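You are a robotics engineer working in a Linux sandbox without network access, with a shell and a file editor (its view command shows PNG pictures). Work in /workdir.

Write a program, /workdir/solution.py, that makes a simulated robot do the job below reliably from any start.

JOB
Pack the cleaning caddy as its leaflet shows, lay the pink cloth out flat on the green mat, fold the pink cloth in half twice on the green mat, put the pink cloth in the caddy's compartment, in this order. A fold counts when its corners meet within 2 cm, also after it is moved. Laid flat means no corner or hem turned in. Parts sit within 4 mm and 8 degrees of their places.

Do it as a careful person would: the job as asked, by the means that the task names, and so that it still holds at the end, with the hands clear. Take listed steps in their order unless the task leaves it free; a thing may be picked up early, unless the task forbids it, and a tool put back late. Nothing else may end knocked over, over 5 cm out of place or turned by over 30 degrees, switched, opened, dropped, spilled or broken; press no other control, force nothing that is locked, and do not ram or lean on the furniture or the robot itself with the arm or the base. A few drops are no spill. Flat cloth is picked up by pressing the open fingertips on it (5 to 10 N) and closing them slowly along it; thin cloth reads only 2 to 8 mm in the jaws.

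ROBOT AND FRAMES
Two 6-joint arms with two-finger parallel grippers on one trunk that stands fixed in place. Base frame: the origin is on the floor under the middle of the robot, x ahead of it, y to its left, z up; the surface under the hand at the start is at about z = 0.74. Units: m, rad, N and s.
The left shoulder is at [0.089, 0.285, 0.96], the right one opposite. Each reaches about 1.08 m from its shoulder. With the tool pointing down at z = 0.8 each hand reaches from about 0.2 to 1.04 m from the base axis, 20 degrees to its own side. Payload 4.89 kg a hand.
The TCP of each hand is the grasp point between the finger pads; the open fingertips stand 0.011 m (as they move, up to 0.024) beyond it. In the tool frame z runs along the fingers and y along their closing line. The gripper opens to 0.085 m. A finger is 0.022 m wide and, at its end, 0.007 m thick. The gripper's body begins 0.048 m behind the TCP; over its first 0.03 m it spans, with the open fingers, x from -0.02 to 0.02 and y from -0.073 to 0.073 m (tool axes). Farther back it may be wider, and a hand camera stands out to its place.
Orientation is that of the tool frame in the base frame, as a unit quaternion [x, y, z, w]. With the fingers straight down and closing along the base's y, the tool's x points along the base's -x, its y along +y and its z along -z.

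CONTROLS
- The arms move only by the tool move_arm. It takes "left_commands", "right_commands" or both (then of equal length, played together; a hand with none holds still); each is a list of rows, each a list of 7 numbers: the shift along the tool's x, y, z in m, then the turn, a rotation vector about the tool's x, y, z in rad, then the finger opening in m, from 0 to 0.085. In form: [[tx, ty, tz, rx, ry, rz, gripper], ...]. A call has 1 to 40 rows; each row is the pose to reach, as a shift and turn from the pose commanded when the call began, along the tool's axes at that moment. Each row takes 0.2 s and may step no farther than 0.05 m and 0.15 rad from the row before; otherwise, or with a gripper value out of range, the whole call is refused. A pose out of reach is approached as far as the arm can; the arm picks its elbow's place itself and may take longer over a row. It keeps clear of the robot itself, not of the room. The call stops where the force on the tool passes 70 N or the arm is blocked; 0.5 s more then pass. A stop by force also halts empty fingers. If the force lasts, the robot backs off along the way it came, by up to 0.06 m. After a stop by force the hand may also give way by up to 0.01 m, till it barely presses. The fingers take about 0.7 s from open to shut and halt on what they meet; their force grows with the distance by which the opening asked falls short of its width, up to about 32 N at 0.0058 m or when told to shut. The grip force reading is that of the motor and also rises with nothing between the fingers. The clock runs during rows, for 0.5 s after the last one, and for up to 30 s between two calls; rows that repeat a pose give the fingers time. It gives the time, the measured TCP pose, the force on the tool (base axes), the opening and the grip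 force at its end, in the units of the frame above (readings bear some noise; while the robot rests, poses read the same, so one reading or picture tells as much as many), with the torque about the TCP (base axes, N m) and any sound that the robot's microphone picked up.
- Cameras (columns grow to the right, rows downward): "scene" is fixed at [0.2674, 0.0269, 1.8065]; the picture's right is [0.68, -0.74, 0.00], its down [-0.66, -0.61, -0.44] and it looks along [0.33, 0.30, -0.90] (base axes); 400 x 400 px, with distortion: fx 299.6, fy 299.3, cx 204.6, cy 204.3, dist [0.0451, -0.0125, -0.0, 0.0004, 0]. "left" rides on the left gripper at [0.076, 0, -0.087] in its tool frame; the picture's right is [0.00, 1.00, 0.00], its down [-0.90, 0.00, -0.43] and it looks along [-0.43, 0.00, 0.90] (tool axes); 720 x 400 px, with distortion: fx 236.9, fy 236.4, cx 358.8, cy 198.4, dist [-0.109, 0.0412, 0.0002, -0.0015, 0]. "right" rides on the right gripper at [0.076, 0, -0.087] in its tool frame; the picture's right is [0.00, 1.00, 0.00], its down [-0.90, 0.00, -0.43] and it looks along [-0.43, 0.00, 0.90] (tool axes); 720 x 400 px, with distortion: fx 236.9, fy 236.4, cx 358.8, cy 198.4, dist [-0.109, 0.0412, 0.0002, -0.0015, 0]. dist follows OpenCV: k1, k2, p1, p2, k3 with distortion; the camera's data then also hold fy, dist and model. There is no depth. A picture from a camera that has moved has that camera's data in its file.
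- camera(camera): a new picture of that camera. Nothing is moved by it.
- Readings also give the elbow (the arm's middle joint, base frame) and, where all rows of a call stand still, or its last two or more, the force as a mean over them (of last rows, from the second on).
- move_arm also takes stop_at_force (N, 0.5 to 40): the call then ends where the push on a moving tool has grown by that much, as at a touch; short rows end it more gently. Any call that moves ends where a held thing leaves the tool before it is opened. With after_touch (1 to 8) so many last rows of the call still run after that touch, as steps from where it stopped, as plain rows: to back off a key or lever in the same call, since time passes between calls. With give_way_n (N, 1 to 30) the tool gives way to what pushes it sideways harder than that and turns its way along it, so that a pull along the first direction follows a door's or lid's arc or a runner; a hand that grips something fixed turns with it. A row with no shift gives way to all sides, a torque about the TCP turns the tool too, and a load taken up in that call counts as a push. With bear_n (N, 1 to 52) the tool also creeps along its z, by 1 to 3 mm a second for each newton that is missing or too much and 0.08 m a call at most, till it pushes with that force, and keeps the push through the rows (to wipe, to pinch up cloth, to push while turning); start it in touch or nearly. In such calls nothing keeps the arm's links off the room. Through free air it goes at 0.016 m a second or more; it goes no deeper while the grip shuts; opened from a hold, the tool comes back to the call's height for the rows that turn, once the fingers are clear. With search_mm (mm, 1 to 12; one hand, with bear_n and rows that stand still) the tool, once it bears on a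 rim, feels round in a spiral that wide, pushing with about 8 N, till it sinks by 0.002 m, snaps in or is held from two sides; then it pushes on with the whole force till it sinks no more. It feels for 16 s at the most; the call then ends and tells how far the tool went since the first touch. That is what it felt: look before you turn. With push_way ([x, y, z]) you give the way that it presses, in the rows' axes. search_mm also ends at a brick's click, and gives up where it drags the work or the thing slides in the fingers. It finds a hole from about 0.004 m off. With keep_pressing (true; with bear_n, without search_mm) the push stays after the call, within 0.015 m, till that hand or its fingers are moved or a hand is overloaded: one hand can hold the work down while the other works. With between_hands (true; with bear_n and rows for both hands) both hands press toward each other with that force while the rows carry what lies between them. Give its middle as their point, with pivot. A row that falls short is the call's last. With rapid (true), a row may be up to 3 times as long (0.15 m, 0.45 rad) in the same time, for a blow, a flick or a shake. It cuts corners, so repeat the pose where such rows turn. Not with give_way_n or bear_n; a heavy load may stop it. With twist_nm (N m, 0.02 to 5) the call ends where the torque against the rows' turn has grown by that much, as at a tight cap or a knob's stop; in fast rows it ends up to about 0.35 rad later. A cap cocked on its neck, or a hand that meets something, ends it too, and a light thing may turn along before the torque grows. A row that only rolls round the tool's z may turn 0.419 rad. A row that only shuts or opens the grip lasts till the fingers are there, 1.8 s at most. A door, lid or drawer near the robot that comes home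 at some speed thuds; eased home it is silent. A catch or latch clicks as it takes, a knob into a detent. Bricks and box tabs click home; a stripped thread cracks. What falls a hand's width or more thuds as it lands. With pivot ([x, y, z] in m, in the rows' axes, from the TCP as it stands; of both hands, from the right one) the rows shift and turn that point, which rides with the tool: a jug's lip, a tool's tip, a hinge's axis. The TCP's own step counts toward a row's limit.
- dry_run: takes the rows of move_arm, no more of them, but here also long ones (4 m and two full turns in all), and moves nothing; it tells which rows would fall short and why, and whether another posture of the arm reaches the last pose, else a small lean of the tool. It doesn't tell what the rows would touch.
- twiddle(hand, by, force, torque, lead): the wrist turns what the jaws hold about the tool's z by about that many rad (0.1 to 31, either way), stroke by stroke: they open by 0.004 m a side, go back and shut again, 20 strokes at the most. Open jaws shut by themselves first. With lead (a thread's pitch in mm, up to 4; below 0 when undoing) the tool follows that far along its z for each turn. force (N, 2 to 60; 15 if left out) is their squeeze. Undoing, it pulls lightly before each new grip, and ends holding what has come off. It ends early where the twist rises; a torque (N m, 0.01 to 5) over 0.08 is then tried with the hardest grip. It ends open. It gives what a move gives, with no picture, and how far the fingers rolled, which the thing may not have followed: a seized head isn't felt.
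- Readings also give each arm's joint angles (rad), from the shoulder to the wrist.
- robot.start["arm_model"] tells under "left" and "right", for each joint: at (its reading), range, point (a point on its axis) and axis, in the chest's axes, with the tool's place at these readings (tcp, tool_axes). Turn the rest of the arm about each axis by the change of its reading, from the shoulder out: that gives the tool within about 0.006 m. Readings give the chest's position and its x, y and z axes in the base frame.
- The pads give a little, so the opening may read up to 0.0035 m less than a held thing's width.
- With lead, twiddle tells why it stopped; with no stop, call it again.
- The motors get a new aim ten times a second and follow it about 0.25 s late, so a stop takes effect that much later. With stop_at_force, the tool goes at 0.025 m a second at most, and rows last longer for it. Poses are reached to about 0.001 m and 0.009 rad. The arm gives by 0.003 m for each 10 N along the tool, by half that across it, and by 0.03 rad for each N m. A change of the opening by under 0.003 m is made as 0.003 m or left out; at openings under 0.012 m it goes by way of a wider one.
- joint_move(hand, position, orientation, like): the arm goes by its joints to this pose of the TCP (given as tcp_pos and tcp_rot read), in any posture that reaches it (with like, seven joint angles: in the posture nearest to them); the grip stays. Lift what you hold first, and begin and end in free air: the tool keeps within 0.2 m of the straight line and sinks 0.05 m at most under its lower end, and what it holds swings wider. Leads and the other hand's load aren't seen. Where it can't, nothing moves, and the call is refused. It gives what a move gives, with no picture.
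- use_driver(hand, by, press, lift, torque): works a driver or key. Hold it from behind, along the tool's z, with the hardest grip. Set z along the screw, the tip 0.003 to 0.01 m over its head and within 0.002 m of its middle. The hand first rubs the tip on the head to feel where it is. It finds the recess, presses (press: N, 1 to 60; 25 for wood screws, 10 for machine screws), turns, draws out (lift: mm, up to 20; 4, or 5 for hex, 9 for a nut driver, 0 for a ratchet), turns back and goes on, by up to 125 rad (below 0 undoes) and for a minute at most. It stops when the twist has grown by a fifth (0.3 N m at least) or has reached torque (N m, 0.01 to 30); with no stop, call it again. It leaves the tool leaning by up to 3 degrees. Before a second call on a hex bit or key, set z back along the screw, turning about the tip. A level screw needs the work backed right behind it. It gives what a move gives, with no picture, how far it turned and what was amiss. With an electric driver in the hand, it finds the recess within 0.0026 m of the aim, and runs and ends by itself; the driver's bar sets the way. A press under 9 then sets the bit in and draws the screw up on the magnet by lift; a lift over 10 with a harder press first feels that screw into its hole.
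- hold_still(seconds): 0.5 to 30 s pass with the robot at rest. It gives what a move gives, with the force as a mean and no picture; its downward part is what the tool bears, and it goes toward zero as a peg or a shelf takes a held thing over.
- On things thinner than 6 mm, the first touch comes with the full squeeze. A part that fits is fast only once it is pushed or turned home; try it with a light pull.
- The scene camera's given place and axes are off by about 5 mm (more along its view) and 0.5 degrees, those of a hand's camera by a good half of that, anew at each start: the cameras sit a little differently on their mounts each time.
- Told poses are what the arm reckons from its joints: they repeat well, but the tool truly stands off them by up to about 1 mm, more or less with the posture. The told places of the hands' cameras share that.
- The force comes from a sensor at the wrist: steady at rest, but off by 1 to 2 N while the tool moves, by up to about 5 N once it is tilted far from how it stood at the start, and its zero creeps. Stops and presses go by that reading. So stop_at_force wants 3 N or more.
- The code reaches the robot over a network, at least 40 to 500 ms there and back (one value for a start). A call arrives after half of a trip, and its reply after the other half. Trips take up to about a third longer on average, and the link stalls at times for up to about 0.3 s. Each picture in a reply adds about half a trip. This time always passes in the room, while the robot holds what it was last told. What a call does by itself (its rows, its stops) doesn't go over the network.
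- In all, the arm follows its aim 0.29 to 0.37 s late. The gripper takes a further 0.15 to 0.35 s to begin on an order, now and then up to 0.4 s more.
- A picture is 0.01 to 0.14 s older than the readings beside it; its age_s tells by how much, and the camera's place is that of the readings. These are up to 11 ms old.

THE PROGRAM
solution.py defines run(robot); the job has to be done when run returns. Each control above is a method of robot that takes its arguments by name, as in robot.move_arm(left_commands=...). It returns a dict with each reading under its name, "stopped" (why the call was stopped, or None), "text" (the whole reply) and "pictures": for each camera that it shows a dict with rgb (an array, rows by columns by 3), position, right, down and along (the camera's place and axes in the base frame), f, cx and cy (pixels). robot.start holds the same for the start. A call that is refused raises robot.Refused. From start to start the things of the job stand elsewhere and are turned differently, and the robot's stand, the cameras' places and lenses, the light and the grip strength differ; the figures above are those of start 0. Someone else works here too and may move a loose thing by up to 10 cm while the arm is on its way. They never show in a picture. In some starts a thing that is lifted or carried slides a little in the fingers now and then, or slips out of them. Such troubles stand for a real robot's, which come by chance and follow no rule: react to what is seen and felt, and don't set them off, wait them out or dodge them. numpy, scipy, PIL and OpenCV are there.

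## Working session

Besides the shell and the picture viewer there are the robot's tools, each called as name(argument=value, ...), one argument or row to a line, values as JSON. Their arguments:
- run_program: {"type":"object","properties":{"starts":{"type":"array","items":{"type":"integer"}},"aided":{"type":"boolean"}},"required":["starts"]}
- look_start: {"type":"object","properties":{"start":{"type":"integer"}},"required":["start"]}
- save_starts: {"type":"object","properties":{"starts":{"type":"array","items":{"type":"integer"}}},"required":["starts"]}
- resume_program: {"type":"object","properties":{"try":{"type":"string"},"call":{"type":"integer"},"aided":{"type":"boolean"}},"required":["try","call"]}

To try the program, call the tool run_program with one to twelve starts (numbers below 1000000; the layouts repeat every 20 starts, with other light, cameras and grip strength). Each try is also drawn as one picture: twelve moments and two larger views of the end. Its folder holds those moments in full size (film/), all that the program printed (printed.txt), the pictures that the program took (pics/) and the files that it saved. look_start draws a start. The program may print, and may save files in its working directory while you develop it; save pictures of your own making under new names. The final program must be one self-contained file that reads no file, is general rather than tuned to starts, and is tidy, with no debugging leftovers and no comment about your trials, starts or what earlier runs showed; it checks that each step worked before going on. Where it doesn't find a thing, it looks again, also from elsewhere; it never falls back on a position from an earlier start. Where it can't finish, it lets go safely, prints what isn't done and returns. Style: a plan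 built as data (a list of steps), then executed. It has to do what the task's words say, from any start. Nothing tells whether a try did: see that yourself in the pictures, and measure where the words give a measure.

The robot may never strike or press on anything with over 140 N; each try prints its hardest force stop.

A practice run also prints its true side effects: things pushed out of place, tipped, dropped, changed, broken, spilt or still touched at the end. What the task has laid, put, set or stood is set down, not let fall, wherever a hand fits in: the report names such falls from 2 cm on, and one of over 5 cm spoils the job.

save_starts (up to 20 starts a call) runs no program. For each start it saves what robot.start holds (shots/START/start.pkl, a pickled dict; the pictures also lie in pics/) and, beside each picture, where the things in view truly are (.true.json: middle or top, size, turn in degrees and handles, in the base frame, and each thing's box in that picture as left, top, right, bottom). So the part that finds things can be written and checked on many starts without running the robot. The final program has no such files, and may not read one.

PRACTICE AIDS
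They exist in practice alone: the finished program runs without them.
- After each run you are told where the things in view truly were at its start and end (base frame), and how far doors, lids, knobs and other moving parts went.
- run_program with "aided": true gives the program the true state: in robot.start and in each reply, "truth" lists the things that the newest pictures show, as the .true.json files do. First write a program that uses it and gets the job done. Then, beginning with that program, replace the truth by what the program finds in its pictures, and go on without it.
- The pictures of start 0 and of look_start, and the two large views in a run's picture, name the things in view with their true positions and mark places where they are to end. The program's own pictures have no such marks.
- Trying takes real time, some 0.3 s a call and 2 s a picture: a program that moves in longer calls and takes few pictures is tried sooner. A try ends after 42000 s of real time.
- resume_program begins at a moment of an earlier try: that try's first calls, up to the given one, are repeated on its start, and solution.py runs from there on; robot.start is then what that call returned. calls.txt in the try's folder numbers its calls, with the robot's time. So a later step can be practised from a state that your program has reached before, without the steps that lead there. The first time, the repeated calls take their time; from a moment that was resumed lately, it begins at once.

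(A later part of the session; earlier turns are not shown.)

```bash
cd /workdir; cat dev/i_cloth.py
```

```text
# ---------------------------------------------------------------- handling the cloth

Spot = namedtuple('Spot', 'xy out flip opening')
Spot.yaw = property(lambda spot: wrap(angle_of(spot.out) + spot.flip))
Release = namedtuple('Release', 'xy belief')


class Zone:
    """The free part of the mat, in which the cloth is worked."""

    def __init__(self, front, back, right, left):
        self.front, self.back, self.right, self.left = front, back, right, left
        self.middle = np.array([front + 0.18, (right + left) / 2])


def tip_pose(rig, hand, tip, turn, opening=0.0):
    """The way point that has the fingertips at `tip`, with the tool leaned outward as far as the reach needs."""
    out = unit(at(tip[:2] - rig.arms[hand].points[0, :2], 0))
    turns = Rot.from_rotvec(np.arange(0, 0.9, 0.06)[:, None] * np.cross(out, UP)) * turn
    positions = tip - turns.apply(UP) * tip_reach(opening)
    best = int(np.argmax(rig.arms[hand].solve(positions + 0.008 * out, turns)[1]))
    return positions[best], turns[best], opening


def tip_of(rig, hand):
    return rig.position(hand) + rig.turn(hand).apply(UP) * tip_reach(rig.width(hand))


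def leeway(bench, ways, out_of_reach=-1.0):
    """The least gap, to the room or between the arms, along these ways; negative if they leave the reach."""
    rig = bench.rig
    count = len(next(iter(ways.values())))
    poses = rig.trace({hand: ways.get(hand, [(rig.position(hand), None, None)] * count) for hand in HANDS}, step=0.04, spin=0.2)
    balls, gaps = [], []
    for hand, way in poses.items():
        centres, radii, reached = body_balls(rig, hand, np.array([p for p, _, _ in way[1:]]),
                                             Rot.concatenate([r for _, r, _ in way[1:]]), 0.04)
        balls.append((centres, radii))
        gaps.append(min(bench.room.clearance(centres, radii).min() + 0.008, np.inf if reached.all() else out_of_reach))
    (left, left_radii), (right, right_radii) = balls
    return min(*gaps, (np.linalg.norm(left[:, :, None] - right[:, None], axis=-1) - left_radii[:, None] - right_radii).min())


def wrist_allows(hand, *yaws):
    return all(-2.9 < SIDE[hand] * yaw < 2.45 for yaw in yaws)


def aside(bench, hand):
    """Where a hand waits, out of the other's way and view."""
    zone = bench.zone
    return at((min(zone.front - 0.04, 0.42), zone.left + 0.22 if hand == 'left' else zone.right - 0.1), 1.06), down(), OPEN


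def raised(rig, hand, z=0.9):
    """The way point over the hand, drawn in toward the shoulder as far as the reach needs."""
    above = at(rig.position(hand), max(rig.position(hand)[2], z))
    places = above + np.arange(0, 0.1, 0.02)[:, None] * unit(at(rig.arms[hand].points[0] - above, 0))
    return places[np.argmax(rig.arms[hand].solve(places, rig.turn(hand))[1])], None, None


def part_hands(bench, ways):
    """Raises both hands and leads them along these ways: at once, one after the other, or by way of their waiting places."""
    rig = bench.rig
    up = {hand: raised(rig, hand, 0.87) for hand in HANDS}
    apart = {hand: (up[hand][0] + 0.04 * unit(at(up[hand][0] - up[OTHER[hand]][0], 0)), None, None) for hand in HANDS}
    detours = [dict(left=[], right=[])] + [{first: ways[first][:1], OTHER[first]: [up[OTHER[first]]]} for first in HANDS]
    detours += [{first: [apart[first]] + [aside(bench, first)] * 2, second: [apart[second]] * 2 + [aside(bench, second)]}
                for first, second in OTHER.items()]
    options = []
    for detour in detours:
        option = {hand: [up[hand]] + detour[hand] + ways[hand] for hand in HANDS}
        options.append((leeway(bench, option, 0.0) - 0.001 * len(options), option))
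        if options[-1][0] > 0.002:
            break
    log('   part', [round(float(o[0]), 3) for o in options])
    stopped = rig.follow(max(options, key=lambda option: option[0])[1])
    if stopped:
        raise Trouble(stopped)


def see_cloth(bench, above=None, height=0.3, z=MAT_Z + 0.003, yaw=0.0):
    """The cloth's whole outline: from straight `above` a point if one is given, else from over the zone."""
    rig, zone = bench.rig, bench.zone
    eyes = [] if above is None else [(above, height, down(yaw, -0.15))]
    eyes += [(zone.middle + shift, 0.46, down()) for shift in ((-0.07, 0), (0.05, 0), (-0.15, 0), (-0.07, 0.22), (-0.07, -0.15))]
    for xy, rise, turn in eyes:
        tcp = at(xy, MAT_Z + rise) - turn.apply(CAMERA)
        part_hands(bench, {'left': [tip_pose(rig, 'left', tcp + turn.apply(UP) * tip_reach(OPEN), turn, OPEN)], 'right': [aside(bench, 'right')]})
        bench.view = bench.look()
        outline = spot_cloth(bench.view, z)
        record(bench, outline)
        if outline and outline.whole:
            return outline
    raise Trouble('the cloth is not to be seen whole')


def find_zone(bench):
    """Measures the free stretch of mat beside the caddy."""
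    front, left = bench.corner[0], bench.caddy.place(Caddy.HALF * [[-1, -1], [1, -1]])[:, 1].min()
    back = min(bench.room.boards_x, front + 0.41)
    bench.zone = Zone(front, back, left - 0.46, left)
    see_cloth(bench)
    bench.zone = Zone(front, back, np.clip(free_width(bench.view, front, left), left - 0.5, left - 0.36), left)
    log('zone', vars(bench.zone))


def pinch_ways(bench, spots):
    """Way points down to just over the cloth; a hand that has no spot goes aside."""
    ways = {hand: [aside(bench, hand)] * 3 for hand in HANDS}
    for hand, spot in spots.items():
        ways[hand] = [(at(spot.xy - [back, 0], MAT_Z + rise + tip_reach(spot.opening)), down(spot.yaw), spot.opening)
                      for back, rise in ((0.03, 0.1), (0, 0.04), (0, 0.007))]
    return ways


def holding(rig, hands=HANDS, least=0.0012):
    return [hand for hand in hands if rig.grip[hand] == 0 and least < rig.width(hand) < 0.016]


def let_go(rig, hands, opening=0.04):
    rig.fingers(hands, [opening])
    rig.follow({hand: [(rig.position(hand) - 0.07 * rig.turn(hand).apply(UP), None, None)] for hand in hands})


def pinch(bench, spots, least=0.00215):
    """Pinches the cloth up at these spots; a hand that gets no firm hold tries again a little farther in."""
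    rig, empty = bench.rig, dict(spots)
    bench.spots = spots
    stopped = rig.follow(pinch_ways(bench, spots))
    for attempt in range(4):
        if stopped:
            break
        rig.send({hand: [[0, 0, 0, 0, 0, 0, opening] for opening in [spot.opening] * 2 + list(np.linspace(spot.opening, 0.012, 4)) + [0, 0]]
                  for hand, spot in empty.items()}, bear_n=7)
        note_pinch(bench, empty, attempt)
        empty = {hand: spot._replace(xy=spot.xy - 0.004 * spot.out, opening=spot.opening + 0.005)
                 for hand, spot in empty.items() if not holding(rig, [hand], least)}
        if not empty:
            return
        rig.fingers(list(empty), [0.015])
        rig.follow({hand: [(rig.position(hand) + 0.025 * UP, None, None)] for hand in empty})
        stopped = rig.follow({hand: pinch_ways(bench, empty)[hand][1:] for hand in empty}, rest=2)
    let_go(rig, list(spots))
    raise Trouble('the fingers have missed the cloth')


def carry(rig, ways, **options):
    """Moves the hands that hold the cloth, and checks that they still hold it."""
    stopped = rig.follow(ways, **options)
    if len(holding(rig, ways)) < len(ways):
        raise Trouble('the cloth has slipped from the fingers')
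    if stopped and 'stop_at_force' not in options:
        raise Trouble(stopped)


def laying_way(rig, hand, end, way, yaw, stations):
    """Way points along `way` to `end`; each station tells how far back and how high the fingertips are, and how the tool leans."""
    axis = np.cross(UP, at(way, 0))
    return [tip_pose(rig, hand, at(end - back * way, MAT_Z + rise), Rot.from_rotvec(lean * axis) * down(yaw))
            for back, rise, lean in stations]


def dragging(length, run):
    """Stations that sweep the lower end of a cloth, hanging `length` low, back along the mat and draw the rest out after it."""
    return (run, length + 0.025, 0), (run - 0.1, length - 0.035, 0), (0, 0.007, 0)


def trail(bench, hand):
    """Lets the cloth hang from the hand that holds it and trails it out across the zone. Returns where it was let go."""
    rig, zone, plans = bench.rig, bench.zone, []
    ends = np.array([[zone.front + 0.06, zone.left + 0.01], [zone.back - 0.04, zone.right + 0.07]])
    here, yaw_now = tip_of(rig, hand), yaw_of(rig.turn(hand))
    for start, end in (ends, ends[::-1]):
        yaw = wrap(angle_of(end - start) + bench.spots[hand].flip)
        way = [tip_pose(rig, hand, at(here + share * (at(zone.middle, 0) - here), max(here[2], MAT_Z + rise)),
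                        down(yaw_now + share * (yaw - yaw_now))) for share, rise in ((0, 0.05), (0.9, 0.37))]
        way += laying_way(rig, hand, end, unit(end - start), yaw, dragging(0.375, np.linalg.norm(end - start)))
        gap = leeway(bench, {hand: way, OTHER[hand]: [aside(bench, OTHER[hand])] * len(way)})
        plans.append((min(gap, 0.005) + wrist_allows(hand, yaw) - 0.001 * abs(yaw - yaw_now), way, end))
    _, way, end = max(plans, key=lambda plan: plan[0])
    log('   lanes', [round(p[0], 4) for p in plans])
    carry(rig, {hand: way[:3]}, step=0.04, rest=5)
    note_hang(bench, [hand])
    carry(rig, {hand: way[3:]}, step=0.03)
    show(bench, 'laid')
    let_go(rig, [hand])
    return {hand: end}


def lay_down(bench):
    """Frees the hands after a mishap; what one still holds of the cloth is trailed out. Returns where that was let go."""
    rig = bench.rig
    kept = holding(rig)[:1]
    free = [hand for hand in HANDS if hand not in kept]
    rig.fingers(free, [0.04])
    rig.follow({hand: [raised(rig, hand), aside(bench, hand)] for hand in free})
    try:
        return trail(bench, *kept) if kept else {}
    except Trouble:
        let_go(rig, kept)
        return {}


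# ---------------------------------------------------------------- laying the cloth flat

def spot_at(tip, flip):
    """Where and how to pinch the cloth at a tip of its outline."""
    return Spot(tip.xy - np.interp(np.degrees(tip.angle), [50, 75, 100, 140], [0.026, 0.023, 0.023, 0.02]) * tip.out, tip.out, flip, 0.04)


def plan_pick(bench, tip):
    """The spot at which one hand can best pinch the cloth by this tip, or None."""
    plans = []
    for hand, flip in itertools.product(HANDS, (0, np.pi)):
        spots = {hand: spot_at(tip, flip)}
        if wrist_allows(hand, spots[hand].yaw):
            gap = leeway(bench, pinch_ways(bench, spots))
            if gap > 0:
                plans.append((min(gap, 0.01) - 0.002 * abs(spots[hand].yaw), spots))
    return max(plans, key=lambda plan: plan[0])[1:] if plans else None


def pick_and_trail(bench, spots):
    pinch(bench, spots)
    return trail(bench, *spots)


def plan_spread(bench, outline, first, second):
    """How both hands can lift the cloth by these two tips and turn it to face the robot, or None."""
    rig, zone, plans = bench.rig, bench.zone, []
    for tips in (dict(zip(HANDS, pair)) for pair in ((first, second), (second, first))):
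        places = {hand: spot_at(tips[hand], 0).xy for hand in HANDS}
        chord, middle = places['left'] - places['right'], (places['left'] + places['right']) / 2
        swing, span = wrap(np.pi / 2 - angle_of(chord)), max(np.linalg.norm(chord) - 0.03, 0.17)
        way = np.sign(cross2(chord, outline.middle - middle))
        if abs(swing) > 2.0:
            continue
        for flips in itertools.product((0, np.pi), repeat=2):
            spots = {hand: spot_at(tips[hand], flip) for hand, flip in zip(HANDS, flips)}
            yaws = {hand: spots[hand].yaw + swing + wrap(SIDE[hand] * (2 - way) * np.pi / 4 - angle_of(tips[hand].out) - swing)
                    for hand in HANDS}
            if not all(wrist_allows(hand, spots[hand].yaw, yaws[hand]) for hand in HANDS):
                continue
            ways, lift = pinch_ways(bench, spots), {hand: [] for hand in HANDS}
            for hand, (share, rise) in itertools.product(HANDS, ((0, 0.05), (0.25, 0.15), (0.6, 0.26), (1, 0.33))):
                xy = (middle + share * (zone.middle - [0.03 * way, 0] - middle)
                      + SIDE[hand] * heading(angle_of(chord) + share * swing) * (span + (0.02 if not share else 0)) / 2)
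                lift[hand].append(tip_pose(rig, hand, at(xy, MAT_Z + rise), down(spots[hand].yaw + share * (yaws[hand] - spots[hand].yaw))))
            gap = leeway(bench, {hand: ways[hand] + lift[hand] for hand in HANDS})
            if gap > 0:
                effort = abs(swing) - 2 * way + 0.5 * sum(abs(spots[hand].yaw) + abs(yaws[hand]) for hand in HANDS)
                plans.append((min(gap, 0.01) - 0.002 * effort, spots, lift, yaws, way))
    return max(plans, key=lambda plan: plan[0])[1:] if plans else None


def spread(bench, spots, lift, yaws, way):
    """Holds the cloth up taut between both hands and draws it out on the mat. Returns where it was let go.

    Going forward it is drawn over the bench's front edge, which turns out whatever is tucked under.
    """
    rig, zone = bench.rig, bench.zone
    pinch(bench, spots)
    carry(rig, lift, step=0.04)
    carry(rig, {hand: [(np.array([x, zone.middle[1] + SIDE[hand] * 0.185, z]), None, None)]
                for hand in HANDS for x, _, z in [rig.position(hand)]}, step=0.0025, stop_at_force=4)
    span = np.linalg.norm(tip_of(rig, 'left') - tip_of(rig, 'right'))
    log('   span %.3f way %d' % (span, way))
    if span > 0.35:
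        raise Trouble('the hands hold opposite corners')
    start, end = (zone.front - 0.07, zone.front + 0.33) if way > 0 else (zone.back + 0.04, zone.front + 0.05)
    ends = {hand: np.array([end, zone.middle[1] + SIDE[hand] * (span / 2 - 0.004)]) for hand in HANDS}
    stations = dragging(np.interp(span, [0.27, 0.3], [0.255, 0.235]), abs(end - start))
    if way > 0:
        stations = stations[0], (end - start, 0.11, 0), (end - start - 0.11, 0.06, 0), stations[-1]
    lay = {hand: laying_way(rig, hand, ends[hand], np.array([way, 0]), yaws[hand], stations) for hand in HANDS}
    log('   lay leeway %.4f' % leeway(bench, lay))
    carry(rig, {hand: lay[hand][:1] for hand in HANDS}, step=0.025, rest=5)
    note_hang(bench, spots)
    carry(rig, {hand: lay[hand][1:] for hand in HANDS}, step=0.03)
    show(bench, 'laid')
    let_go(rig, HANDS)
    return ends


def plan_shove(bench, outline):
    """How one hand can press on the middle of a cloth that lies off the middle of the zone, or None."""
    if np.linalg.norm(outline.middle - bench.zone.middle) > 0.06:
        return plan_pick(bench, Tip(outline.middle + [0.01, 0], heading(0), np.pi))
    return None


def shove(bench, spots):
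    """Slides the cloth to the middle of the zone under the fingertips."""
    rig, (hand,) = bench.rig, spots
    ways = pinch_ways(bench, spots)
    rig.follow({each: way[:2] for each, way in ways.items()})
    rig.go(hand, ways[hand][2][0] - 0.006 * UP, step=0.005, stop_at_force=3)
    rig.go(hand, at(bench.zone.middle - [0.03, 0], rig.position(hand)[2]), step=0.02, bear_n=5)
    let_go(rig, [hand])
    return {}


def plan_smooth(bench, outline):
    """Strokes, each of both hands away from each other, across the lines along which the cloth falls short."""
    corners = outline.corners()
    edges = [outline.nearest(xy) for xy in (corners + np.roll(corners, -1, 0)) / 2]
    strokes = []
    for ends, full, inset in [(edges[k::2], CLOTH, 0.022) for k in (0, 1)] + [(corners[k::2], DIAGONAL, 0.04) for k in (0, 1)]:
        lack, out, plans = full - np.linalg.norm(ends[0] - ends[1]), unit(ends[0] - ends[1]), []
        for hands, flips in itertools.product((HANDS, HANDS[::-1]) if 0.007 < lack < 0.055 else (), itertools.product((0, np.pi), repeat=2)):
            spots = {hand: Spot(end - inset * side * out, side * out, flip, 0.03) for hand, end, side, flip in zip(hands, ends, (1, -1), flips)}
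            if all(wrist_allows(hand, spot.yaw) for hand, spot in spots.items()):
                gap = leeway(bench, pinch_ways(bench, spots))
                plans += [(min(gap, 0.01) - 0.002 * sum(abs(spot.yaw) for spot in spots.values()), spots)] if gap > 0 else []
        log('   stroke lack %.3f' % lack, len(plans))
        if plans:
            strokes.append((max(plans, key=lambda plan: plan[0])[1], lack / 2 + 0.012))
    return (strokes,) if strokes else None


def smooth(bench, strokes):
    """Draws the rucks out of a cloth that is nearly flat, under the fingertips."""
    rig = bench.rig
    for spots, length in strokes:
        part_hands(bench, pinch_ways(bench, spots))
        rig.follow({hand: [(rig.position(hand) + at(share * length * spot.out, 0), None, None) for share in (0, 0, 0, 1, 1)]
                    for hand, spot in spots.items()}, step=0.008, bear_n=4)
        show(bench, 'stroked')
    return {}


def shortfalls(corners):
    """For each corner, by how much its distances to the other three fall short of the flat cloth's."""
    return sum(np.maximum(full - np.linalg.norm(corners - np.roll(corners, k, 0), axis=1), 0) for k, full in ((1, CLOTH), (2, DIAGONAL), (3, CLOTH)))


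def flatness(outline):
    """By how much the outline misses that of the flat cloth, at its worst."""
    frame, stray = outline.frame()
    sides = np.linalg.norm(frame - np.roll(frame, 1, 0), axis=1)
    log('   flat? sides', sides.round(3), 'stray %.3f area %.3f' % (stray, outline.area / CLOTH ** 2), shortfalls(outline.corners()).round(3))
    return max(1.25 * stray, np.abs(sides - CLOTH).max(), CLOTH - outline.area / CLOTH)


def corner_beliefs(outline, tips, releases):
    """How surely each tip is one of the cloth's own corners: by its shape, and by how the cloth last hung."""
    places, angles = np.array([tip.xy for tip in tips]), np.degrees([tip.angle for tip in tips])
    beliefs = np.interp(np.linalg.norm(places - outline.middle, axis=1), [0.08, 0.17], [0.4, 0.75])
    if outline.area > 0.78 * CLOTH ** 2:
        corners = outline.corners()
        lacks = shortfalls(corners)
        distances = np.linalg.norm(places[:, None] - corners, axis=-1)
        beliefs = np.interp(lacks - lacks.min(), [0, 0.08], [0.95, 0.45])[distances.argmin(1)] * np.where(distances.min(1) < 0.025, 1, 0.2)
    elif releases:
        offsets, single = places - releases[0].xy, len(releases) == 1
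        drops = np.linalg.norm(offsets, axis=1) if single else np.abs(cross2(unit(releases[1].xy - releases[0].xy), offsets))
        beliefs += np.interp(drops.max() - drops, [0.025, 0.06], [1, 0]) * np.interp(drops, [0.17, 0.24], [0, 1]) * (0.95 - beliefs)
        for release in releases:
            near = np.linalg.norm(places - release.xy, axis=1) < 0.05
            beliefs[near] = np.interp(drops.max(), [0.3, 0.345], [0.2, 0.9]) if single else 0.3 + 0.45 * release.belief
    return beliefs * np.interp(angles, [55, 80, 96, 106, 125, 150], [0.85, 1, 1, 0.5, 0.15, 0])


def spread_worth(outline, first, second, belief, other_belief):
    """The chance of a gain from lifting the cloth by a believed corner and a second point of the outline."""
    chord, share = second.xy - first.xy, outline.area / CLOTH ** 2
    span = np.linalg.norm(chord)
    longest = outline.line[np.argmax(np.linalg.norm(outline.line - first.xy, axis=1))] - first.xy
    diagonal = unit(longest) if np.linalg.norm(longest) > 0.34 else -first.out
    slant, other_slant = np.degrees(np.arccos(np.clip([unit(chord) @ diagonal, unit(chord) @ second.out], -1, 1)))
    neighbour = (other_belief * np.interp(span, [0.245, 0.278, 0.305, 0.32], [0, 1, 1, 0]) * np.interp(share, [0.45, 0.62], [0.4, 1])
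                 * np.interp([slant, other_slant], [15, 33, 57, 75], [0, 1, 1, 0]).prod())
    flank = (np.interp(span, [0.18, 0.25, 0.325, 0.35], [0, 0.55, 0.55, 0]) * np.interp(slant, [5, 16, 35, 55, 70], [0, 0.8, 1, 1, 0])
             * np.interp(np.degrees(second.angle), [140, 175], [1, 0.9]) * np.interp(np.linalg.norm(longest), [0.3, 0.345], [0.4, 1])
             * np.interp(share, [0.6, 0.75], [1, 0.6]) * np.interp(np.linalg.norm(longest - chord), [0.05, 0.09], [0, 1]))
    if 0.42 < share < 0.55 and slant > 40 and np.linalg.norm(longest) > 0.38:
        return 0.0
    backward = abs(angle_of(first.xy + chord / 2 - outline.middle)) > 1.95
    return belief * max(neighbour, flank) * (0.6 if backward and share > 0.78 else 1)


def next_move(bench, outline, releases, afresh):
    """The most promising move that the arms can make: its routine, its plan and the belief in each hand's tip."""
    tips = outline.tips()
    beliefs = corner_beliefs(outline, tips, releases)
    anchor = releases[0].xy if len(releases) == 1 else outline.middle
    remoteness = np.array([np.linalg.norm(tip.xy - anchor) for tip in tips])
    choices = [(0.17 + 0.1 * beliefs[i] - 0.4 * (remoteness.max() - remoteness[i]) - 0.01 * tip.angle, (i,)) for i, tip in enumerate(tips)]
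    if not afresh:
        choices += [(spread_worth(outline, tips[i], tips[j], beliefs[i], beliefs[j]), (i, j))
                    for i, j in itertools.permutations(range(len(tips)), 2)]
    for rank, (worth, taken) in enumerate(sorted(choices, reverse=True)):
        chosen = [tips[i] for i in taken]
        plan = plan_pick(bench, *chosen) if len(taken) == 1 else plan_spread(bench, outline, *chosen)
        if plan:
            note_choice(bench, tips, beliefs, taken, worth)
            held = {hand: beliefs[min(taken, key=lambda i: np.linalg.norm(tips[i].xy - spot.xy))] for hand, spot in plan[0].items()}
            return (pick_and_trail if len(taken) == 1 else spread), plan, held
        log('   no way for', taken, round(worth, 2))
        plan = plan_shove(bench, outline) if rank == (6 if outline.area > 0.78 * CLOTH ** 2 else 0) else None
        if plan:
            return shove, plan, {}
    raise Trouble('no part of the cloth is within reach')


def lay_flat(bench):
    """Lifts and lays the cloth till it lies flat: what hangs lowest is a corner, and two neighbouring corners open it."""
    releases, smoothed = [Release(xy, 0.5) for xy in bench.let_go_at.values()], 0
    idle, best = (4, CLOTH ** 2) if bench.folds and not releases else (0, 0.0)
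    bench.folds, bench.let_go_at = 0, {}
    for _ in range(ROUNDS):
        outline = bench.cloth = see_cloth(bench)
        if flatness(outline) < (0.008, 0.011, 0.015)[smoothed]:
            return
        nearly = outline.area > 0.8 * CLOTH ** 2 and outline.frame()[1] < 0.03 and smoothed < (2 if outline.area > 0.9 * CLOTH ** 2 else 1)
        routine, plan, held = smooth, nearly and plan_smooth(bench, outline), {}
        smoothed = smoothed + 1 if plan else 0
        if not plan:
            idle = 0 if outline.area > best + 0.004 else idle + 1
            best = max(best, outline.area)
            routine, plan, held = next_move(bench, outline, releases, idle >= (2 if best < 0.7 * CLOTH ** 2 else 4))
        log('   MOVE', routine.__name__)
        try:
            places = routine(bench, *plan)
        except Trouble as trouble:
            log('TROUBLE', trouble)
            places = lay_down(bench)
        releases = [Release(xy, held.get(hand, 0.5)) for hand, xy in places.items()]
        if len(places) < 2 and not smoothed:
            best = 0.0
    raise Trouble('the cloth does not come to lie flat')
```

```bash
cd /workdir; cat dev/j_fold.py dev/k_plan.py dev/z_debug.py dev/t15.py dev/t26.py dev/r5.py dev/r7.py
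```

```text
# ---------------------------------------------------------------- folding and stowing

def framed(outline, toward):
    """The fitted corners, so ordered that the last two lie toward this direction, and how far the outline strays."""
    corners, stray = outline.frame()
    first = np.argmin((corners + np.roll(corners, -1, 0)) @ toward)
    return np.roll(corners, -first, 0), stray


def see_folded(bench, near, floor=MAT_Z):
    """Looks at the cloth from close by and checks that it has the shape that its folds so far should give it."""
    outline = bench.cloth = see_cloth(bench, near, 0.28, floor + 0.004 * bench.folds, -np.pi / 2 if bench.folds == 1 else 0.0)
    corners, stray = framed(outline, heading(0))
    sides = np.linalg.norm(corners - np.roll(corners, -1, 0), axis=1)
    log('   folded? sides', sides.round(4), 'stray %.4f' % stray)
    if stray > 0.02 or np.abs(sides - CLOTH / np.array([2, bench.folds] * 2)).max() > 0.025:
        raise Rumpled('the fold is not neat')


def plan_drape(bench, inset, opening, way, end, stations):
    """How both hands can pinch the cloth's middle line, lift it and lay it down along `way`, with the fold at `end`."""
    rig, plans = bench.rig, []
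    corners, _ = framed(bench.cloth, heading(0))
    left, right = (corners[0] + corners[3]) / 2, (corners[1] + corners[2]) / 2
    across, middle, half = unit(left - right), (left + right) / 2, np.linalg.norm(left - right) / 2 - inset
    for flips in itertools.product((0, np.pi), repeat=2):
        spots = {hand: Spot(middle + half * SIDE[hand] * across, SIDE[hand] * across, flip, opening) for hand, flip in zip(HANDS, flips)}
        for swing in wrap(angle_of(way) - angle_of(across) + np.array([-0.5, 0.5]) * np.pi):
            if abs(swing) > 2.0 or not all(wrist_allows(hand, spot.yaw, spot.yaw + swing) for hand, spot in spots.items()):
                continue
            lift, lay = {}, {}
            for hand, spot in spots.items():
                lift[hand] = [tip_pose(rig, hand, at(middle + share * (end - stations[0][0] * way - middle)
                                                     + half * SIDE[hand] * heading(angle_of(across) + share * swing), MAT_Z + 0.17),
                                       down(spot.yaw + share * swing)) for share in np.linspace(0, 1, 2 + int(abs(swing) / 0.28))]
                lay[hand] = laying_way(rig, hand, end + half * SIDE[hand] * heading(angle_of(across) + swing), way, spot.yaw + swing, stations)
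            gap = leeway(bench, {hand: approach + lift[hand] + lay[hand] for hand, approach in pinch_ways(bench, spots).items()})
            if gap > -0.015:
                plans.append((min(gap, 0.01) - 0.001 * sum(abs(spot.yaw) for spot in spots.values()), spots, lift, lay))
    log('   drapes', [round(float(plan[0]), 3) for plan in plans])
    if not plans:
        raise Rumpled('the middle of the cloth is out of reach')
    return max(plans, key=lambda plan: plan[0])[1:]


def drape(bench, inset, opening, way, end, stations):
    """Lifts the cloth by its middle line, so that its halves hang together, and lays them down."""
    rig = bench.rig
    spots, lift, lay = plan_drape(bench, inset, opening, way, end, stations)
    bench.folds += 1
    pinch(bench, spots)
    show(bench, 'pinched')
    carry(rig, {hand: lift[hand][:1] for hand in HANDS}, step=0.03)
    show(bench, 'lifted')
    carry(rig, {hand: lift[hand][1:] + lay[hand][:1] for hand in HANDS}, step=0.03, rest=4)
    show(bench, 'hang')
    carry(rig, {hand: lay[hand][1:] for hand in HANDS}, step=0.025, rest=1)
    show(bench, 'laid')
    let_go(rig, HANDS, 0.025)
    see_folded(bench, end - 0.065 * way)


def fold_once(bench):
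    """Lays the fold on the left."""
    end = np.maximum(bench.zone.middle + [0, 0.075], [0.575, -np.inf])
    drape(bench, 0.018, 0.04, heading(np.pi / 2), end,
          ((0.2, 0.17, 0), (0.18, 0.132, 0), (0.12, 0.095, 0), (0.04, 0.017, 0.5), (0, 0.014, 0.5)))


def fold_again(bench):
    """Draws the hanging halves over the bench's front edge, so that the closed corner comes to lie next to the caddy."""
    end = np.array([bench.zone.front + 0.165, bench.zone.left - 0.115])
    drape(bench, 0.015, 0.045, heading(0), end, ((0.215, 0.17, 0), (0.215, 0.07, 0.7), (0.1, 0.035, 0.7), (0, 0.016, 0.7)))


def stow(bench):
    """Pinches the folded cloth by its closed corner and draws it over the rim into the compartment, corner to corner."""
    rig = bench.rig
    bench.find_caddy()
    see_folded(bench, bench.cloth.middle)
    caddy, corners = bench.caddy, bench.cloth.corners()
    corner = corners[np.argmax(corners @ heading(np.pi / 4))]
    out = unit(corner - bench.cloth.middle)
    spot = Spot(corner - TRIAL['depth'] * out, out, 0, TRIAL['opening'])
    middle, way = caddy.place(Caddy.COMPARTMENT), heading(caddy.yaw + np.pi / 4)
    gate = caddy.place(Caddy.COMPARTMENT + [-0.065, -0.075])
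    stations = ((spot.xy + 0.015 * unit(gate - spot.xy), 0.055, spot.yaw), (gate, 0.06, (angle_of(gate - spot.xy) + spot.yaw) / 2),
                (middle + 0.02 * way, 0.045, angle_of(way)), (middle + 0.085 * way, 0.018, angle_of(way)))
    pinch(bench, {'left': spot})
    show(bench, 'pinched'); film(bench, 'pinched', ['left'])
    for xy, rise, yaw in stations:
        carry(rig, {'left': [tip_pose(rig, 'left', at(xy, MAT_Z + rise), down(yaw))]}, step=0.015)
        show(bench, 'drawn'); film(bench, 'drawn', ['left'])
    let_go(rig, ['left'], 0.03)
    see_folded(bench, middle, Caddy.FLOOR_Z)
    log('   in caddy', np.abs(caddy.own(bench.cloth.line) - Caddy.COMPARTMENT).max(0), bench.cloth.middle - middle)
    if np.abs(caddy.own(bench.cloth.line) - Caddy.COMPARTMENT).max() > Caddy.COMPARTMENT_HALF + 0.003:
        raise Rumpled('the cloth is not inside the compartment')


# ---------------------------------------------------------------- the job

# `again` names the step to go back to after a failure; `tries` is how often the step may fail.
Step = namedtuple('Step', 'name routine arguments again tries')
LAY_FLAT = 'lay the cloth out flat'
PLAN = [
    Step('find the mat, the caddy and the items', survey, (), None, 3),
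    *[Step('pack the ' + item.name, pack, (item,), None, 4) for item in ITEMS],
    Step('find room for the cloth', find_zone, (), None, 2),
    Step(LAY_FLAT, lay_flat, (), None, 2),
    Step('fold the cloth in half', fold_once, (), LAY_FLAT, 4),
    Step('fold the cloth in half again', fold_again, (), LAY_FLAT, 4),
    Step('put the cloth in the compartment', stow, (), LAY_FLAT, 4),
]


def free_hands(bench):
    """After a failure: sets down what the hands still hold and takes them clear."""
    rig = bench.rig
    if bench.zone:
        bench.let_go_at = lay_down(bench)
    elif bench.room:
        if rig.grip['left'] < rig.width('left') - 0.002:
            rig.go('left', at(rig.position('left'), MAT_Z + 0.03), step=0.005, stop_at_force=5)
        rig.fingers(['left'], [min(rig.width('left') + 0.012, OPEN)])
        rig.follow({'left': [raised(rig, 'left', 0.95)]})


def execute(bench, plan):
    """Works through the plan. Returns the steps that are not done."""
    names, failures, index = [step.name for step in plan], dict.fromkeys(plan, 0), 0
    while index < len(plan):
        step = plan[index]
        log('==', step.name)
        try:
            step.routine(bench, *step.arguments)
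            index += 1
        except (Trouble, bench.rig.robot.Refused) as trouble:
            print('Could not %s: %s.' % (step.name, trouble))
            log('TROUBLE', trouble)
            free_hands(bench)
            failures[step] += 1
            if failures[step] == step.tries or out_of_time(bench):
                break
            index = names.index(step.again or step.name)
    return plan[index:]


def run(robot):
    robot = dev_setup(robot)
    bench = Bench(Rig(robot))
    left = execute(bench, PLAN)
    if bench.zone:
        bench.rig.follow({hand: [raised(bench.rig, hand), aside(bench, hand)] for hand in HANDS})
    print('Not done: %s.' % '; '.join(step.name for step in left) if left else 'Done.')

# ---------------------------------------------------------------- debugging aids
import time, pickle
MODEL = {'left': {'at': [-0.21502, -0.09809, 0.0, 1.86785, 1.77238, 1.56957, -0.21433], 'range': [[-2.96706, 2.96706], [-1.65806, 1.95477], [0.0, 0.0], [0.03491, 2.86234], [-1.15192, 4.76475], [-2.96706, 2.96706], [-3.05433, 3.05433]], 'point': [[0.06, 0.42, 0.0], [0.0894, 0.2852, 0.0], [0.0894, 0.2852, 0.0], [0.0208, 0.4043, 0.423], [0.3962, 0.4863, 0.3455], [0.4233, 0.3622, 0.3455], [0.5213, 0.3835, 0.2458]], 'axis': [[0.0, 0.0, -1.0], [-0.2133, 0.977, 0.0], [0.0, 0.0, 0.0], [-0.2133, 0.977, 0.0], [0.2133, -0.977, 0.0], [0.977, 0.2133, 0.0029], [-0.003, 0.0006, 1.0]], 'slides': [False, False, False, False, False, False, False], 'tcp': [0.5218, 0.3834, 0.1038], 'tool_axes': [[-1.0, -0.0007, -0.003], [-0.0007, 1.0, -0.0006], [0.003, -0.0006, -1.0]]}, 'right': {'at': [0.47578, 0.366, 0.0, 1.45491, 1.82143, 1.57097, 0.47543], 'range': [[-2.96706, 2.96706], [-1.65806, 1.95477], [0.0, 0.0], [0.03491, 2.86234], [-1.15192, 4.76475], [-2.96706, 2.96706], [-3.05433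, 3.05433]], 'point': [[0.06, -0.42, 0.0], [-0.0032, -0.2973, 0.0], [-0.0032, -0.2973, 0.0], [0.192, -0.3441, 0.3968], [0.5296, -0.1702, 0.2998], [0.4715, -0.0573, 0.2998], [0.5604, -0.0115, 0.1998]], 'axis': [[0.0, 0.0, 1.0], [-0.458, 0.8889, 0.0], [0.0, 0.0, 0.0], [-0.458, 0.8889, 0.0], [0.458, -0.8889, 0.0], [-0.8889, -0.458, -0.0005], [0.0005, 0.0, -1.0]], 'slides': [False, False, False, False, False, False, False], 'tcp': [0.5605, -0.0115, 0.0578], 'tool_axes': [[-1.0, -0.0003, -0.0005], [-0.0003, 1.0, 0.0], [0.0005, 0.0, -1.0]]}}
_LOG = open('log.txt', 'w', buffering=1)
def log(*a): print(*a, file=_LOG)
class Spy:
    def __init__(s, robot):
        s._r = robot; s.start = robot.start; s.Refused = robot.Refused; s.truth = {t['name']: t for t in robot.start.get('truth') or []}; s.n = 0; s.clock = 0
        s.resumed = 'arm_model' not in s.start
        if 'left_tcp_pos' not in s.start: s.start = s.hold_still(seconds=0.5)
        s.start = dict(s.start); s.start.setdefault('arm_model', MODEL)
    def __getattr__(s, name):
        f = getattr(s._r, name)
        def call(**kw):
            t = time.time(); r = f(**kw); s.n += 1
            for x in r.get('truth') or []: s.truth[x['name']] = x
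            if 'clock' in r:
                if not r['stopped'] and any(w in r['text'] for w in ('short', 'near', 'reach')): log('   TEXT', ' / '.join(l for l in r['text'].split('\n') if any(w in l for w in ('short', 'near', 'reach')))[:300])
                s.clock = r['clock']
                hs = [h for h in HANDS if h + '_commands' in kw or kw.get('hand') == h] or HANDS
                log('#%d t=%.1f' % (s.n, r['clock']), *['%s%s F%s%s w%.4f' % (h[0], r[h + '_tcp_pos'], r[h + '_contact_force'], ' M%s' % r[h + '_moment'] if 'bear_n' in kw else '', r[h + '_grip_width']) for h in hs],
                      *['%s=%s' % (k, v) for k, v in kw.items() if 'commands' not in k and k != 'push_way'], ('STOP ' + r['stopped'][:150]) if r['stopped'] else '', *[l for l in r['text'].split('\n') if 'sound' in l or 'heard' in l or 'felt' in l], '(%.0fs)' % (time.time() - t))
            elif name == 'camera':
                c = [x for x in r.get('truth') or [] if x['name'] == 'pink cloth']
                log('#%d pic %s' % (s.n, kw['camera']), *(['cloth', c[0]['own_corners'], 'open', c[0]['lies_open'], 'top', c[0]['top_z']] if c and SHOW_CLOTH[0] else []))
            return r
        return call
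SHOW_CLOTH = [True]
SHOT = [0]; RECORDS = []; VARIANT = 0; ROUNDS = 11; TRIAL = dict(depth=0.02, opening=0.05, press=0); RNG = np.random.default_rng()
def truth_corners(bench):
    c = bench.rig.robot.truth.get('pink cloth')
    return (np.array(c['own_corners']), c['lies_open']) if c else (np.zeros((4, 3)), 0)
def show(bench, text):
    c, o = truth_corners(bench); d = lambda i, j: int(round(1000 * float(np.linalg.norm(c[i] - c[j]))))
    log('   TRUE', text, c.round(3).tolist(), '01', d(0, 1), '23', d(2, 3), '03', d(0, 3), '12', d(1, 2), '02', d(0, 2), '13', d(1, 3), 'open', o)
def draw(bench, marks=(), text=''):
    view = bench.view; mid = view.on_level(view.centre, MAT_Z)[0] if view.position[2] < 1.08 else bench.zone.middle
    g = Grid(mid, 0.26, 0.001)
    im = (np.clip(view.sample(view.colour, g.points(MAT_Z + 0.002)) * 1.25, 0, 1) * 255).astype(np.uint8)[:, :, ::-1].copy()
    px = lambda p: tuple(int(round(v)) for v in ((np.asarray(p)[:2] - g.low) / g.cell)[::-1])
    for i, p in enumerate(truth_corners(bench)[0]):
        cv2.circle(im, px(view.on_level(view.project(p), MAT_Z)[0]), 6, [(255, 0, 0), (0, 255, 255), (255, 255, 0), (0, 0, 0)][i], 2)
    for p in marks: cv2.drawMarker(im, px(p), (255, 255, 255), cv2.MARKER_TILTED_CROSS, 16, 2)
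    im = im[::-1, ::-1].copy()
    cv2.putText(im, '%d o%.2f %s' % (bench.rig.robot.n, truth_corners(bench)[1], text), (4, 26), 0, 0.9, (0, 255, 255), 2)
    cv2.imwrite('snap_%02d.jpg' % SHOT[0], im)
def record(bench, outline):
    SHOT[0] += 1; draw(bench); v = bench.view; rig = bench.rig
    RECORDS.append(dict(n=rig.robot.n, pic=dict(rgb=v.rgb, position=v.position, right=v.axes[:, 0], down=v.axes[:, 1], along=v.axes[:, 2], f=v.focal[0], fy=v.focal[1], cx=v.centre[0], cy=v.centre[1], dist=v.dist),
                        tcp=rig.position('left'), quat=rig.turn('left').as_quat(), width=rig.width('left'), truth=rig.robot.truth.get('pink cloth'), zone=vars(bench.zone)))
    pickle.dump(RECORDS, open('cloth.pkl', 'wb')); show(bench, 'seen %d' % SHOT[0])
def note_choice(bench, tips, beliefs, taken, score):
    draw(bench, [tips[i].xy for i in taken], 's%.2f' % score)
    RECORDS[-1].update(taken=taken, beliefs=beliefs, tips=[tuple(t) for t in tips]); c = truth_corners(bench)[0]
    log('   CHOICE', taken, round(score, 2), *['%s%d/%.2f/%dmm' % ('*' * (i in taken), np.degrees(t.angle), beliefs[i], 1000 * np.linalg.norm(c[:, :2] - t.xy, axis=1).min()) for i, t in enumerate(tips) if t.angle < 2.5 or i in taken])
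def new_trial():
    TRIAL.update(depth=float(RNG.choice([0.022, 0.028])), opening=float(RNG.choice([0.028, 0.034, 0.04])), press=int(RNG.integers(2))); log('   TRIAL', TRIAL)
def note_pinch(bench, spots, attempt):
    c = truth_corners(bench)[0]
    for h, spot in spots.items():
        d = np.linalg.norm(c - tip_of(bench.rig, h), axis=1)
        log('   PINCH', h, 'try', attempt, 'open %.3f w %.4f' % (spot.opening, bench.rig.width(h)), 'corner', d.argmin(), '%dmm' % (1000 * d.min()))
def note_hang(bench, spots):
    c = truth_corners(bench)[0]
    log('   HANG', *['%s %s' % (h[0], (1000 * np.linalg.norm(c - tip_of(bench.rig, h), axis=1)).astype(int).tolist()) for h in spots], 'drop', (1000 * (tip_of(bench.rig, list(spots)[0])[2] - c[:, 2])).astype(int).tolist())
def pic_of(v):
    return dict(rgb=v.rgb, position=v.position, right=v.axes[:, 0], down=v.axes[:, 1], along=v.axes[:, 2], f=v.focal[0], fy=v.focal[1], cx=v.centre[0], cy=v.centre[1], dist=v.dist)
def second_view(bench):
    rig = bench.rig; rig.go('left', rig.position('left') + [0, 0.17, -0.06]); v = bench.look()
    RECORDS[-1]['second'] = dict(pic=pic_of(v), tcp=rig.position('left'), quat=rig.turn('left').as_quat(), width=rig.width('left'))
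DROP = [None]
def note_fallen(bench, item, shape):
    t = bench.rig.robot.truth.get(item.name)
    log('   FALLEN', item.name, None if shape is None else (shape.middle.round(4).tolist(), shape.axis.round(2).tolist()), 'true', {k: t[k] for k in t if k not in ('name', 'box')} if t else None)
def note_lifted(bench, item, held, grasp):
    if DROP[0] == item.name:
        DROP[0] = None; rig = bench.rig; log('   TEST DROP', item.name)
        rig.go('left', rig.position('left') + 0.03 * UP, Rot.from_rotvec(0.45 * at(heading(RNG.uniform(0, 6.28)), 0)) * rig.turn('left')); rig.fingers(['left'], [grasp.opening]); rig.go('left', rig.position('left') + 0.04 * UP, rest=4); rig.fingers(['left'], [0])
def setup19(robot):
    rig = Rig(robot); SHOW_CLOTH[0] = False
    bench = Bench(rig); bench.corner = np.array([0.406, 0.577]); bench.room = Room(0.598, 0.775); bench.room.things['caddy'] = Caddy((0.66, 0.385), 0)
    for item in ITEMS: bench.room.things[item.name] = bench.seat_of(item)
    bench.zone = Zone(0.406, 0.775, -0.25, 0.17)
    return bench
def setup_at(robot, ox, oy, right=-0.208):
    rig = Rig(robot); SHOW_CLOTH[0] = False
    bench = Bench(rig); bench.corner = np.array([0.456 + ox, 0.627 + oy]); bench.room = Room(0.648 + oy, 0.84 + ox); bench.room.things['caddy'] = Caddy((0.71 + ox, 0.435 + oy), 0)
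    for item in ITEMS: bench.room.things[item.name] = bench.seat_of(item); bench.packed.add(item.name)
    bench.zone = Zone(0.456 + ox, 0.84 + ox, right + oy, 0.27 + oy)
    return bench
FILM = []
def film(bench, text, hands=HANDS):
    for h in hands:
        im = np.asarray(bench.rig.robot.camera(camera=h)['pictures'][h]['rgb'])[100:400, 160:560, ::-1].copy()
        cv2.putText(im, '%s %s w%.1f' % (h[0], text, 1000 * bench.rig.width(h)), (3, 14), 0, 0.5, (0, 255, 255), 1); FILM.append(im)
    pickle.dump(FILM, open('film.pkl', 'wb'))
T0 = time.time(); LIMIT = 560
def out_of_time(bench): return bench.rig.robot.clock > LIMIT
def dev_setup(robot):
    global VARIANT
    robot = Spy(robot); SHOW_CLOTH[0] = False
    VARIANT = int(RNG.integers(4)); DROP[0] = ITEMS[RNG.integers(6)].name if RNG.random() < 0.6 else None
    log('VARIANT', VARIANT, 'DROP', DROP[0]); return robot
import sys,os; sys.path.insert(0,'/workdir/dev'); os.chdir('/tmp')
from off import *
use('a_core','b_room','c_sight','d_items','f_bench','g_pack','h_outline','i_cloth','j_fold','z_debug')
log=lambda *a: print(*a) if any(k in str(a[0]) for k in ('CHOICE','lanes','leeway','no way')) else None
class Fake:
    def __init__(s,tcp):
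        s.start={'arm_model':MODEL,'chest position':[0,0,0.96],'chest axes':np.eye(3),'left_tcp_pos':tcp,'left_tcp_rot':[0,1,0,0],'right_tcp_pos':[0.4369,-0.279,1.06],'right_tcp_rot':[0,1,0,0],'left_grip_width':0.085,'right_grip_width':0.085}; s.n=0; s.truth={}
    def move_arm(s,**kw):
        r=dict(s.start); r['stopped']=None
        for h in HANDS:
            if h+'_commands' in kw:
                rows=np.array(kw[h+'_commands']); assert len(rows)<=40
                if kw.get('stop_at_force')==4: rows=rows[:8]; r['stopped']='force'
                d=np.diff(np.r_[np.zeros((1,3)),rows[:,:3]],axis=0); assert np.linalg.norm(d,axis=1).max()<=(0.15 if kw.get('rapid') else 0.05)
                Rr=Rot.from_quat(r[h+'_tcp_rot']); r[h+'_tcp_pos']=np.array(r[h+'_tcp_pos'])+Rr.apply(rows[-1,:3]); r[h+'_tcp_rot']=(Rr*Rot.from_rotvec(rows[-1,3:6])).as_quat(); r[h+'_grip_width']=max(rows[-1,6],0.0035)
        s.start=r; return r
def setup(r):
    rig=Rig(Fake(r['tcp'])); bench=Bench(rig); z=r['zone']; bench.corner=np.array([z['front'],z['left']+0.357]); bench.room=Room(bench.corner[1]+0.021,z['front']+float(os.environ.get('BACK',0.39))); bench.room.things['caddy']=Caddy((z['front']+0.253,z['left']+0.165),0)
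    for item in ITEMS: bench.room.things[item.name]=bench.seat_of(item)
    bench.zone=Zone(z['front'],bench.room.boards_x,z['right'],z['left']); rig.robot.truth={'pink cloth':r['truth']}
    bench.view=View(r['pic'],r['tcp'],Rot.from_quat(r['quat']),r['width']); return bench
if __name__=='__main__':
  for a in sys.argv[1:]:
    d,ks=a.split(':'); R=pickle.load(open(glob.glob('/workdir/runs/*'+d+'/cloth.pkl')[-1],'rb'))
    for k in ks.split(','):
        r=R[int(k)]; bench=setup(r); o=spot_cloth(bench.view); record(bench,o)
        t=time.time(); routine,plan,held=next_move(bench,o,[],False); print(d,k,'front %.2f'%bench.zone.front,routine.__name__,{h:round(float(b),2) for h,b in held.items()},round(time.time()-t,1),'s')
        try: routine(bench,*plan)
        except Trouble as e: print(e)
import sys; sys.path.insert(0,'/workdir/dev')
import t15; from t15 import *
t15.log=print
r=pickle.load(open('/workdir/runs/026_start19/cloth.pkl','rb'))[-1]
f=Fake(r['tcp']); f.start['left_tcp_rot']=r['quat']; bench=setup19(f); bench.view=View(r['pic'],r['tcp'],Rot.from_quat(r['quat']),r['width']); bench.cloth=spot_cloth(bench.view)
t15.show=lambda *a:None; t15.note_pinch=lambda *a:None; t15.check_folded=lambda *a:None
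class O:
    def frame(s): return np.array([0.565,-0.04])+np.array([[-1,-1],[1,-1],[1,1],[-1,1]])*0.0735,0.0
    line=np.zeros((3,2)); middle=np.zeros(2)
def see(bench,*a):
    part_hands(bench,{'left':[(at(bench.zone.middle,0.92),down(),OPEN)],'right':[aside(bench,'right')]}); return O()
t15.see_cloth=see
fold_again(bench); stow(bench)
def run(robot):
    robot = Spy(robot); bench = setup19(robot); rig = bench.rig
    bench.cloth = see_cloth(bench, bench.zone.middle, 0.28, MAT_Z + 0.004, -np.pi / 2)
    for step in (fold_again, stow):
        try: log('==', step.__name__); step(bench)
        except Trouble as e: log('TROUBLE', e); print('TROUBLE', step.__name__, e); break
    print('clock', robot.clock)
def run(robot):
    global VARIANT
    robot = Spy(robot); bench = setup19(robot); rig = bench.rig; VARIANT = 0
    outline = see_cloth(bench); flatness(outline)
    routine, plan, held = next_move(bench, outline, [], False); log('MOVE', routine.__name__); routine(bench, *plan)
    for step in (lay_flat, fold_once):
        try: log('==', step.__name__); step(bench)
        except Trouble as e: log('TROUBLE', e); print('TROUBLE', step.__name__, e); break
```

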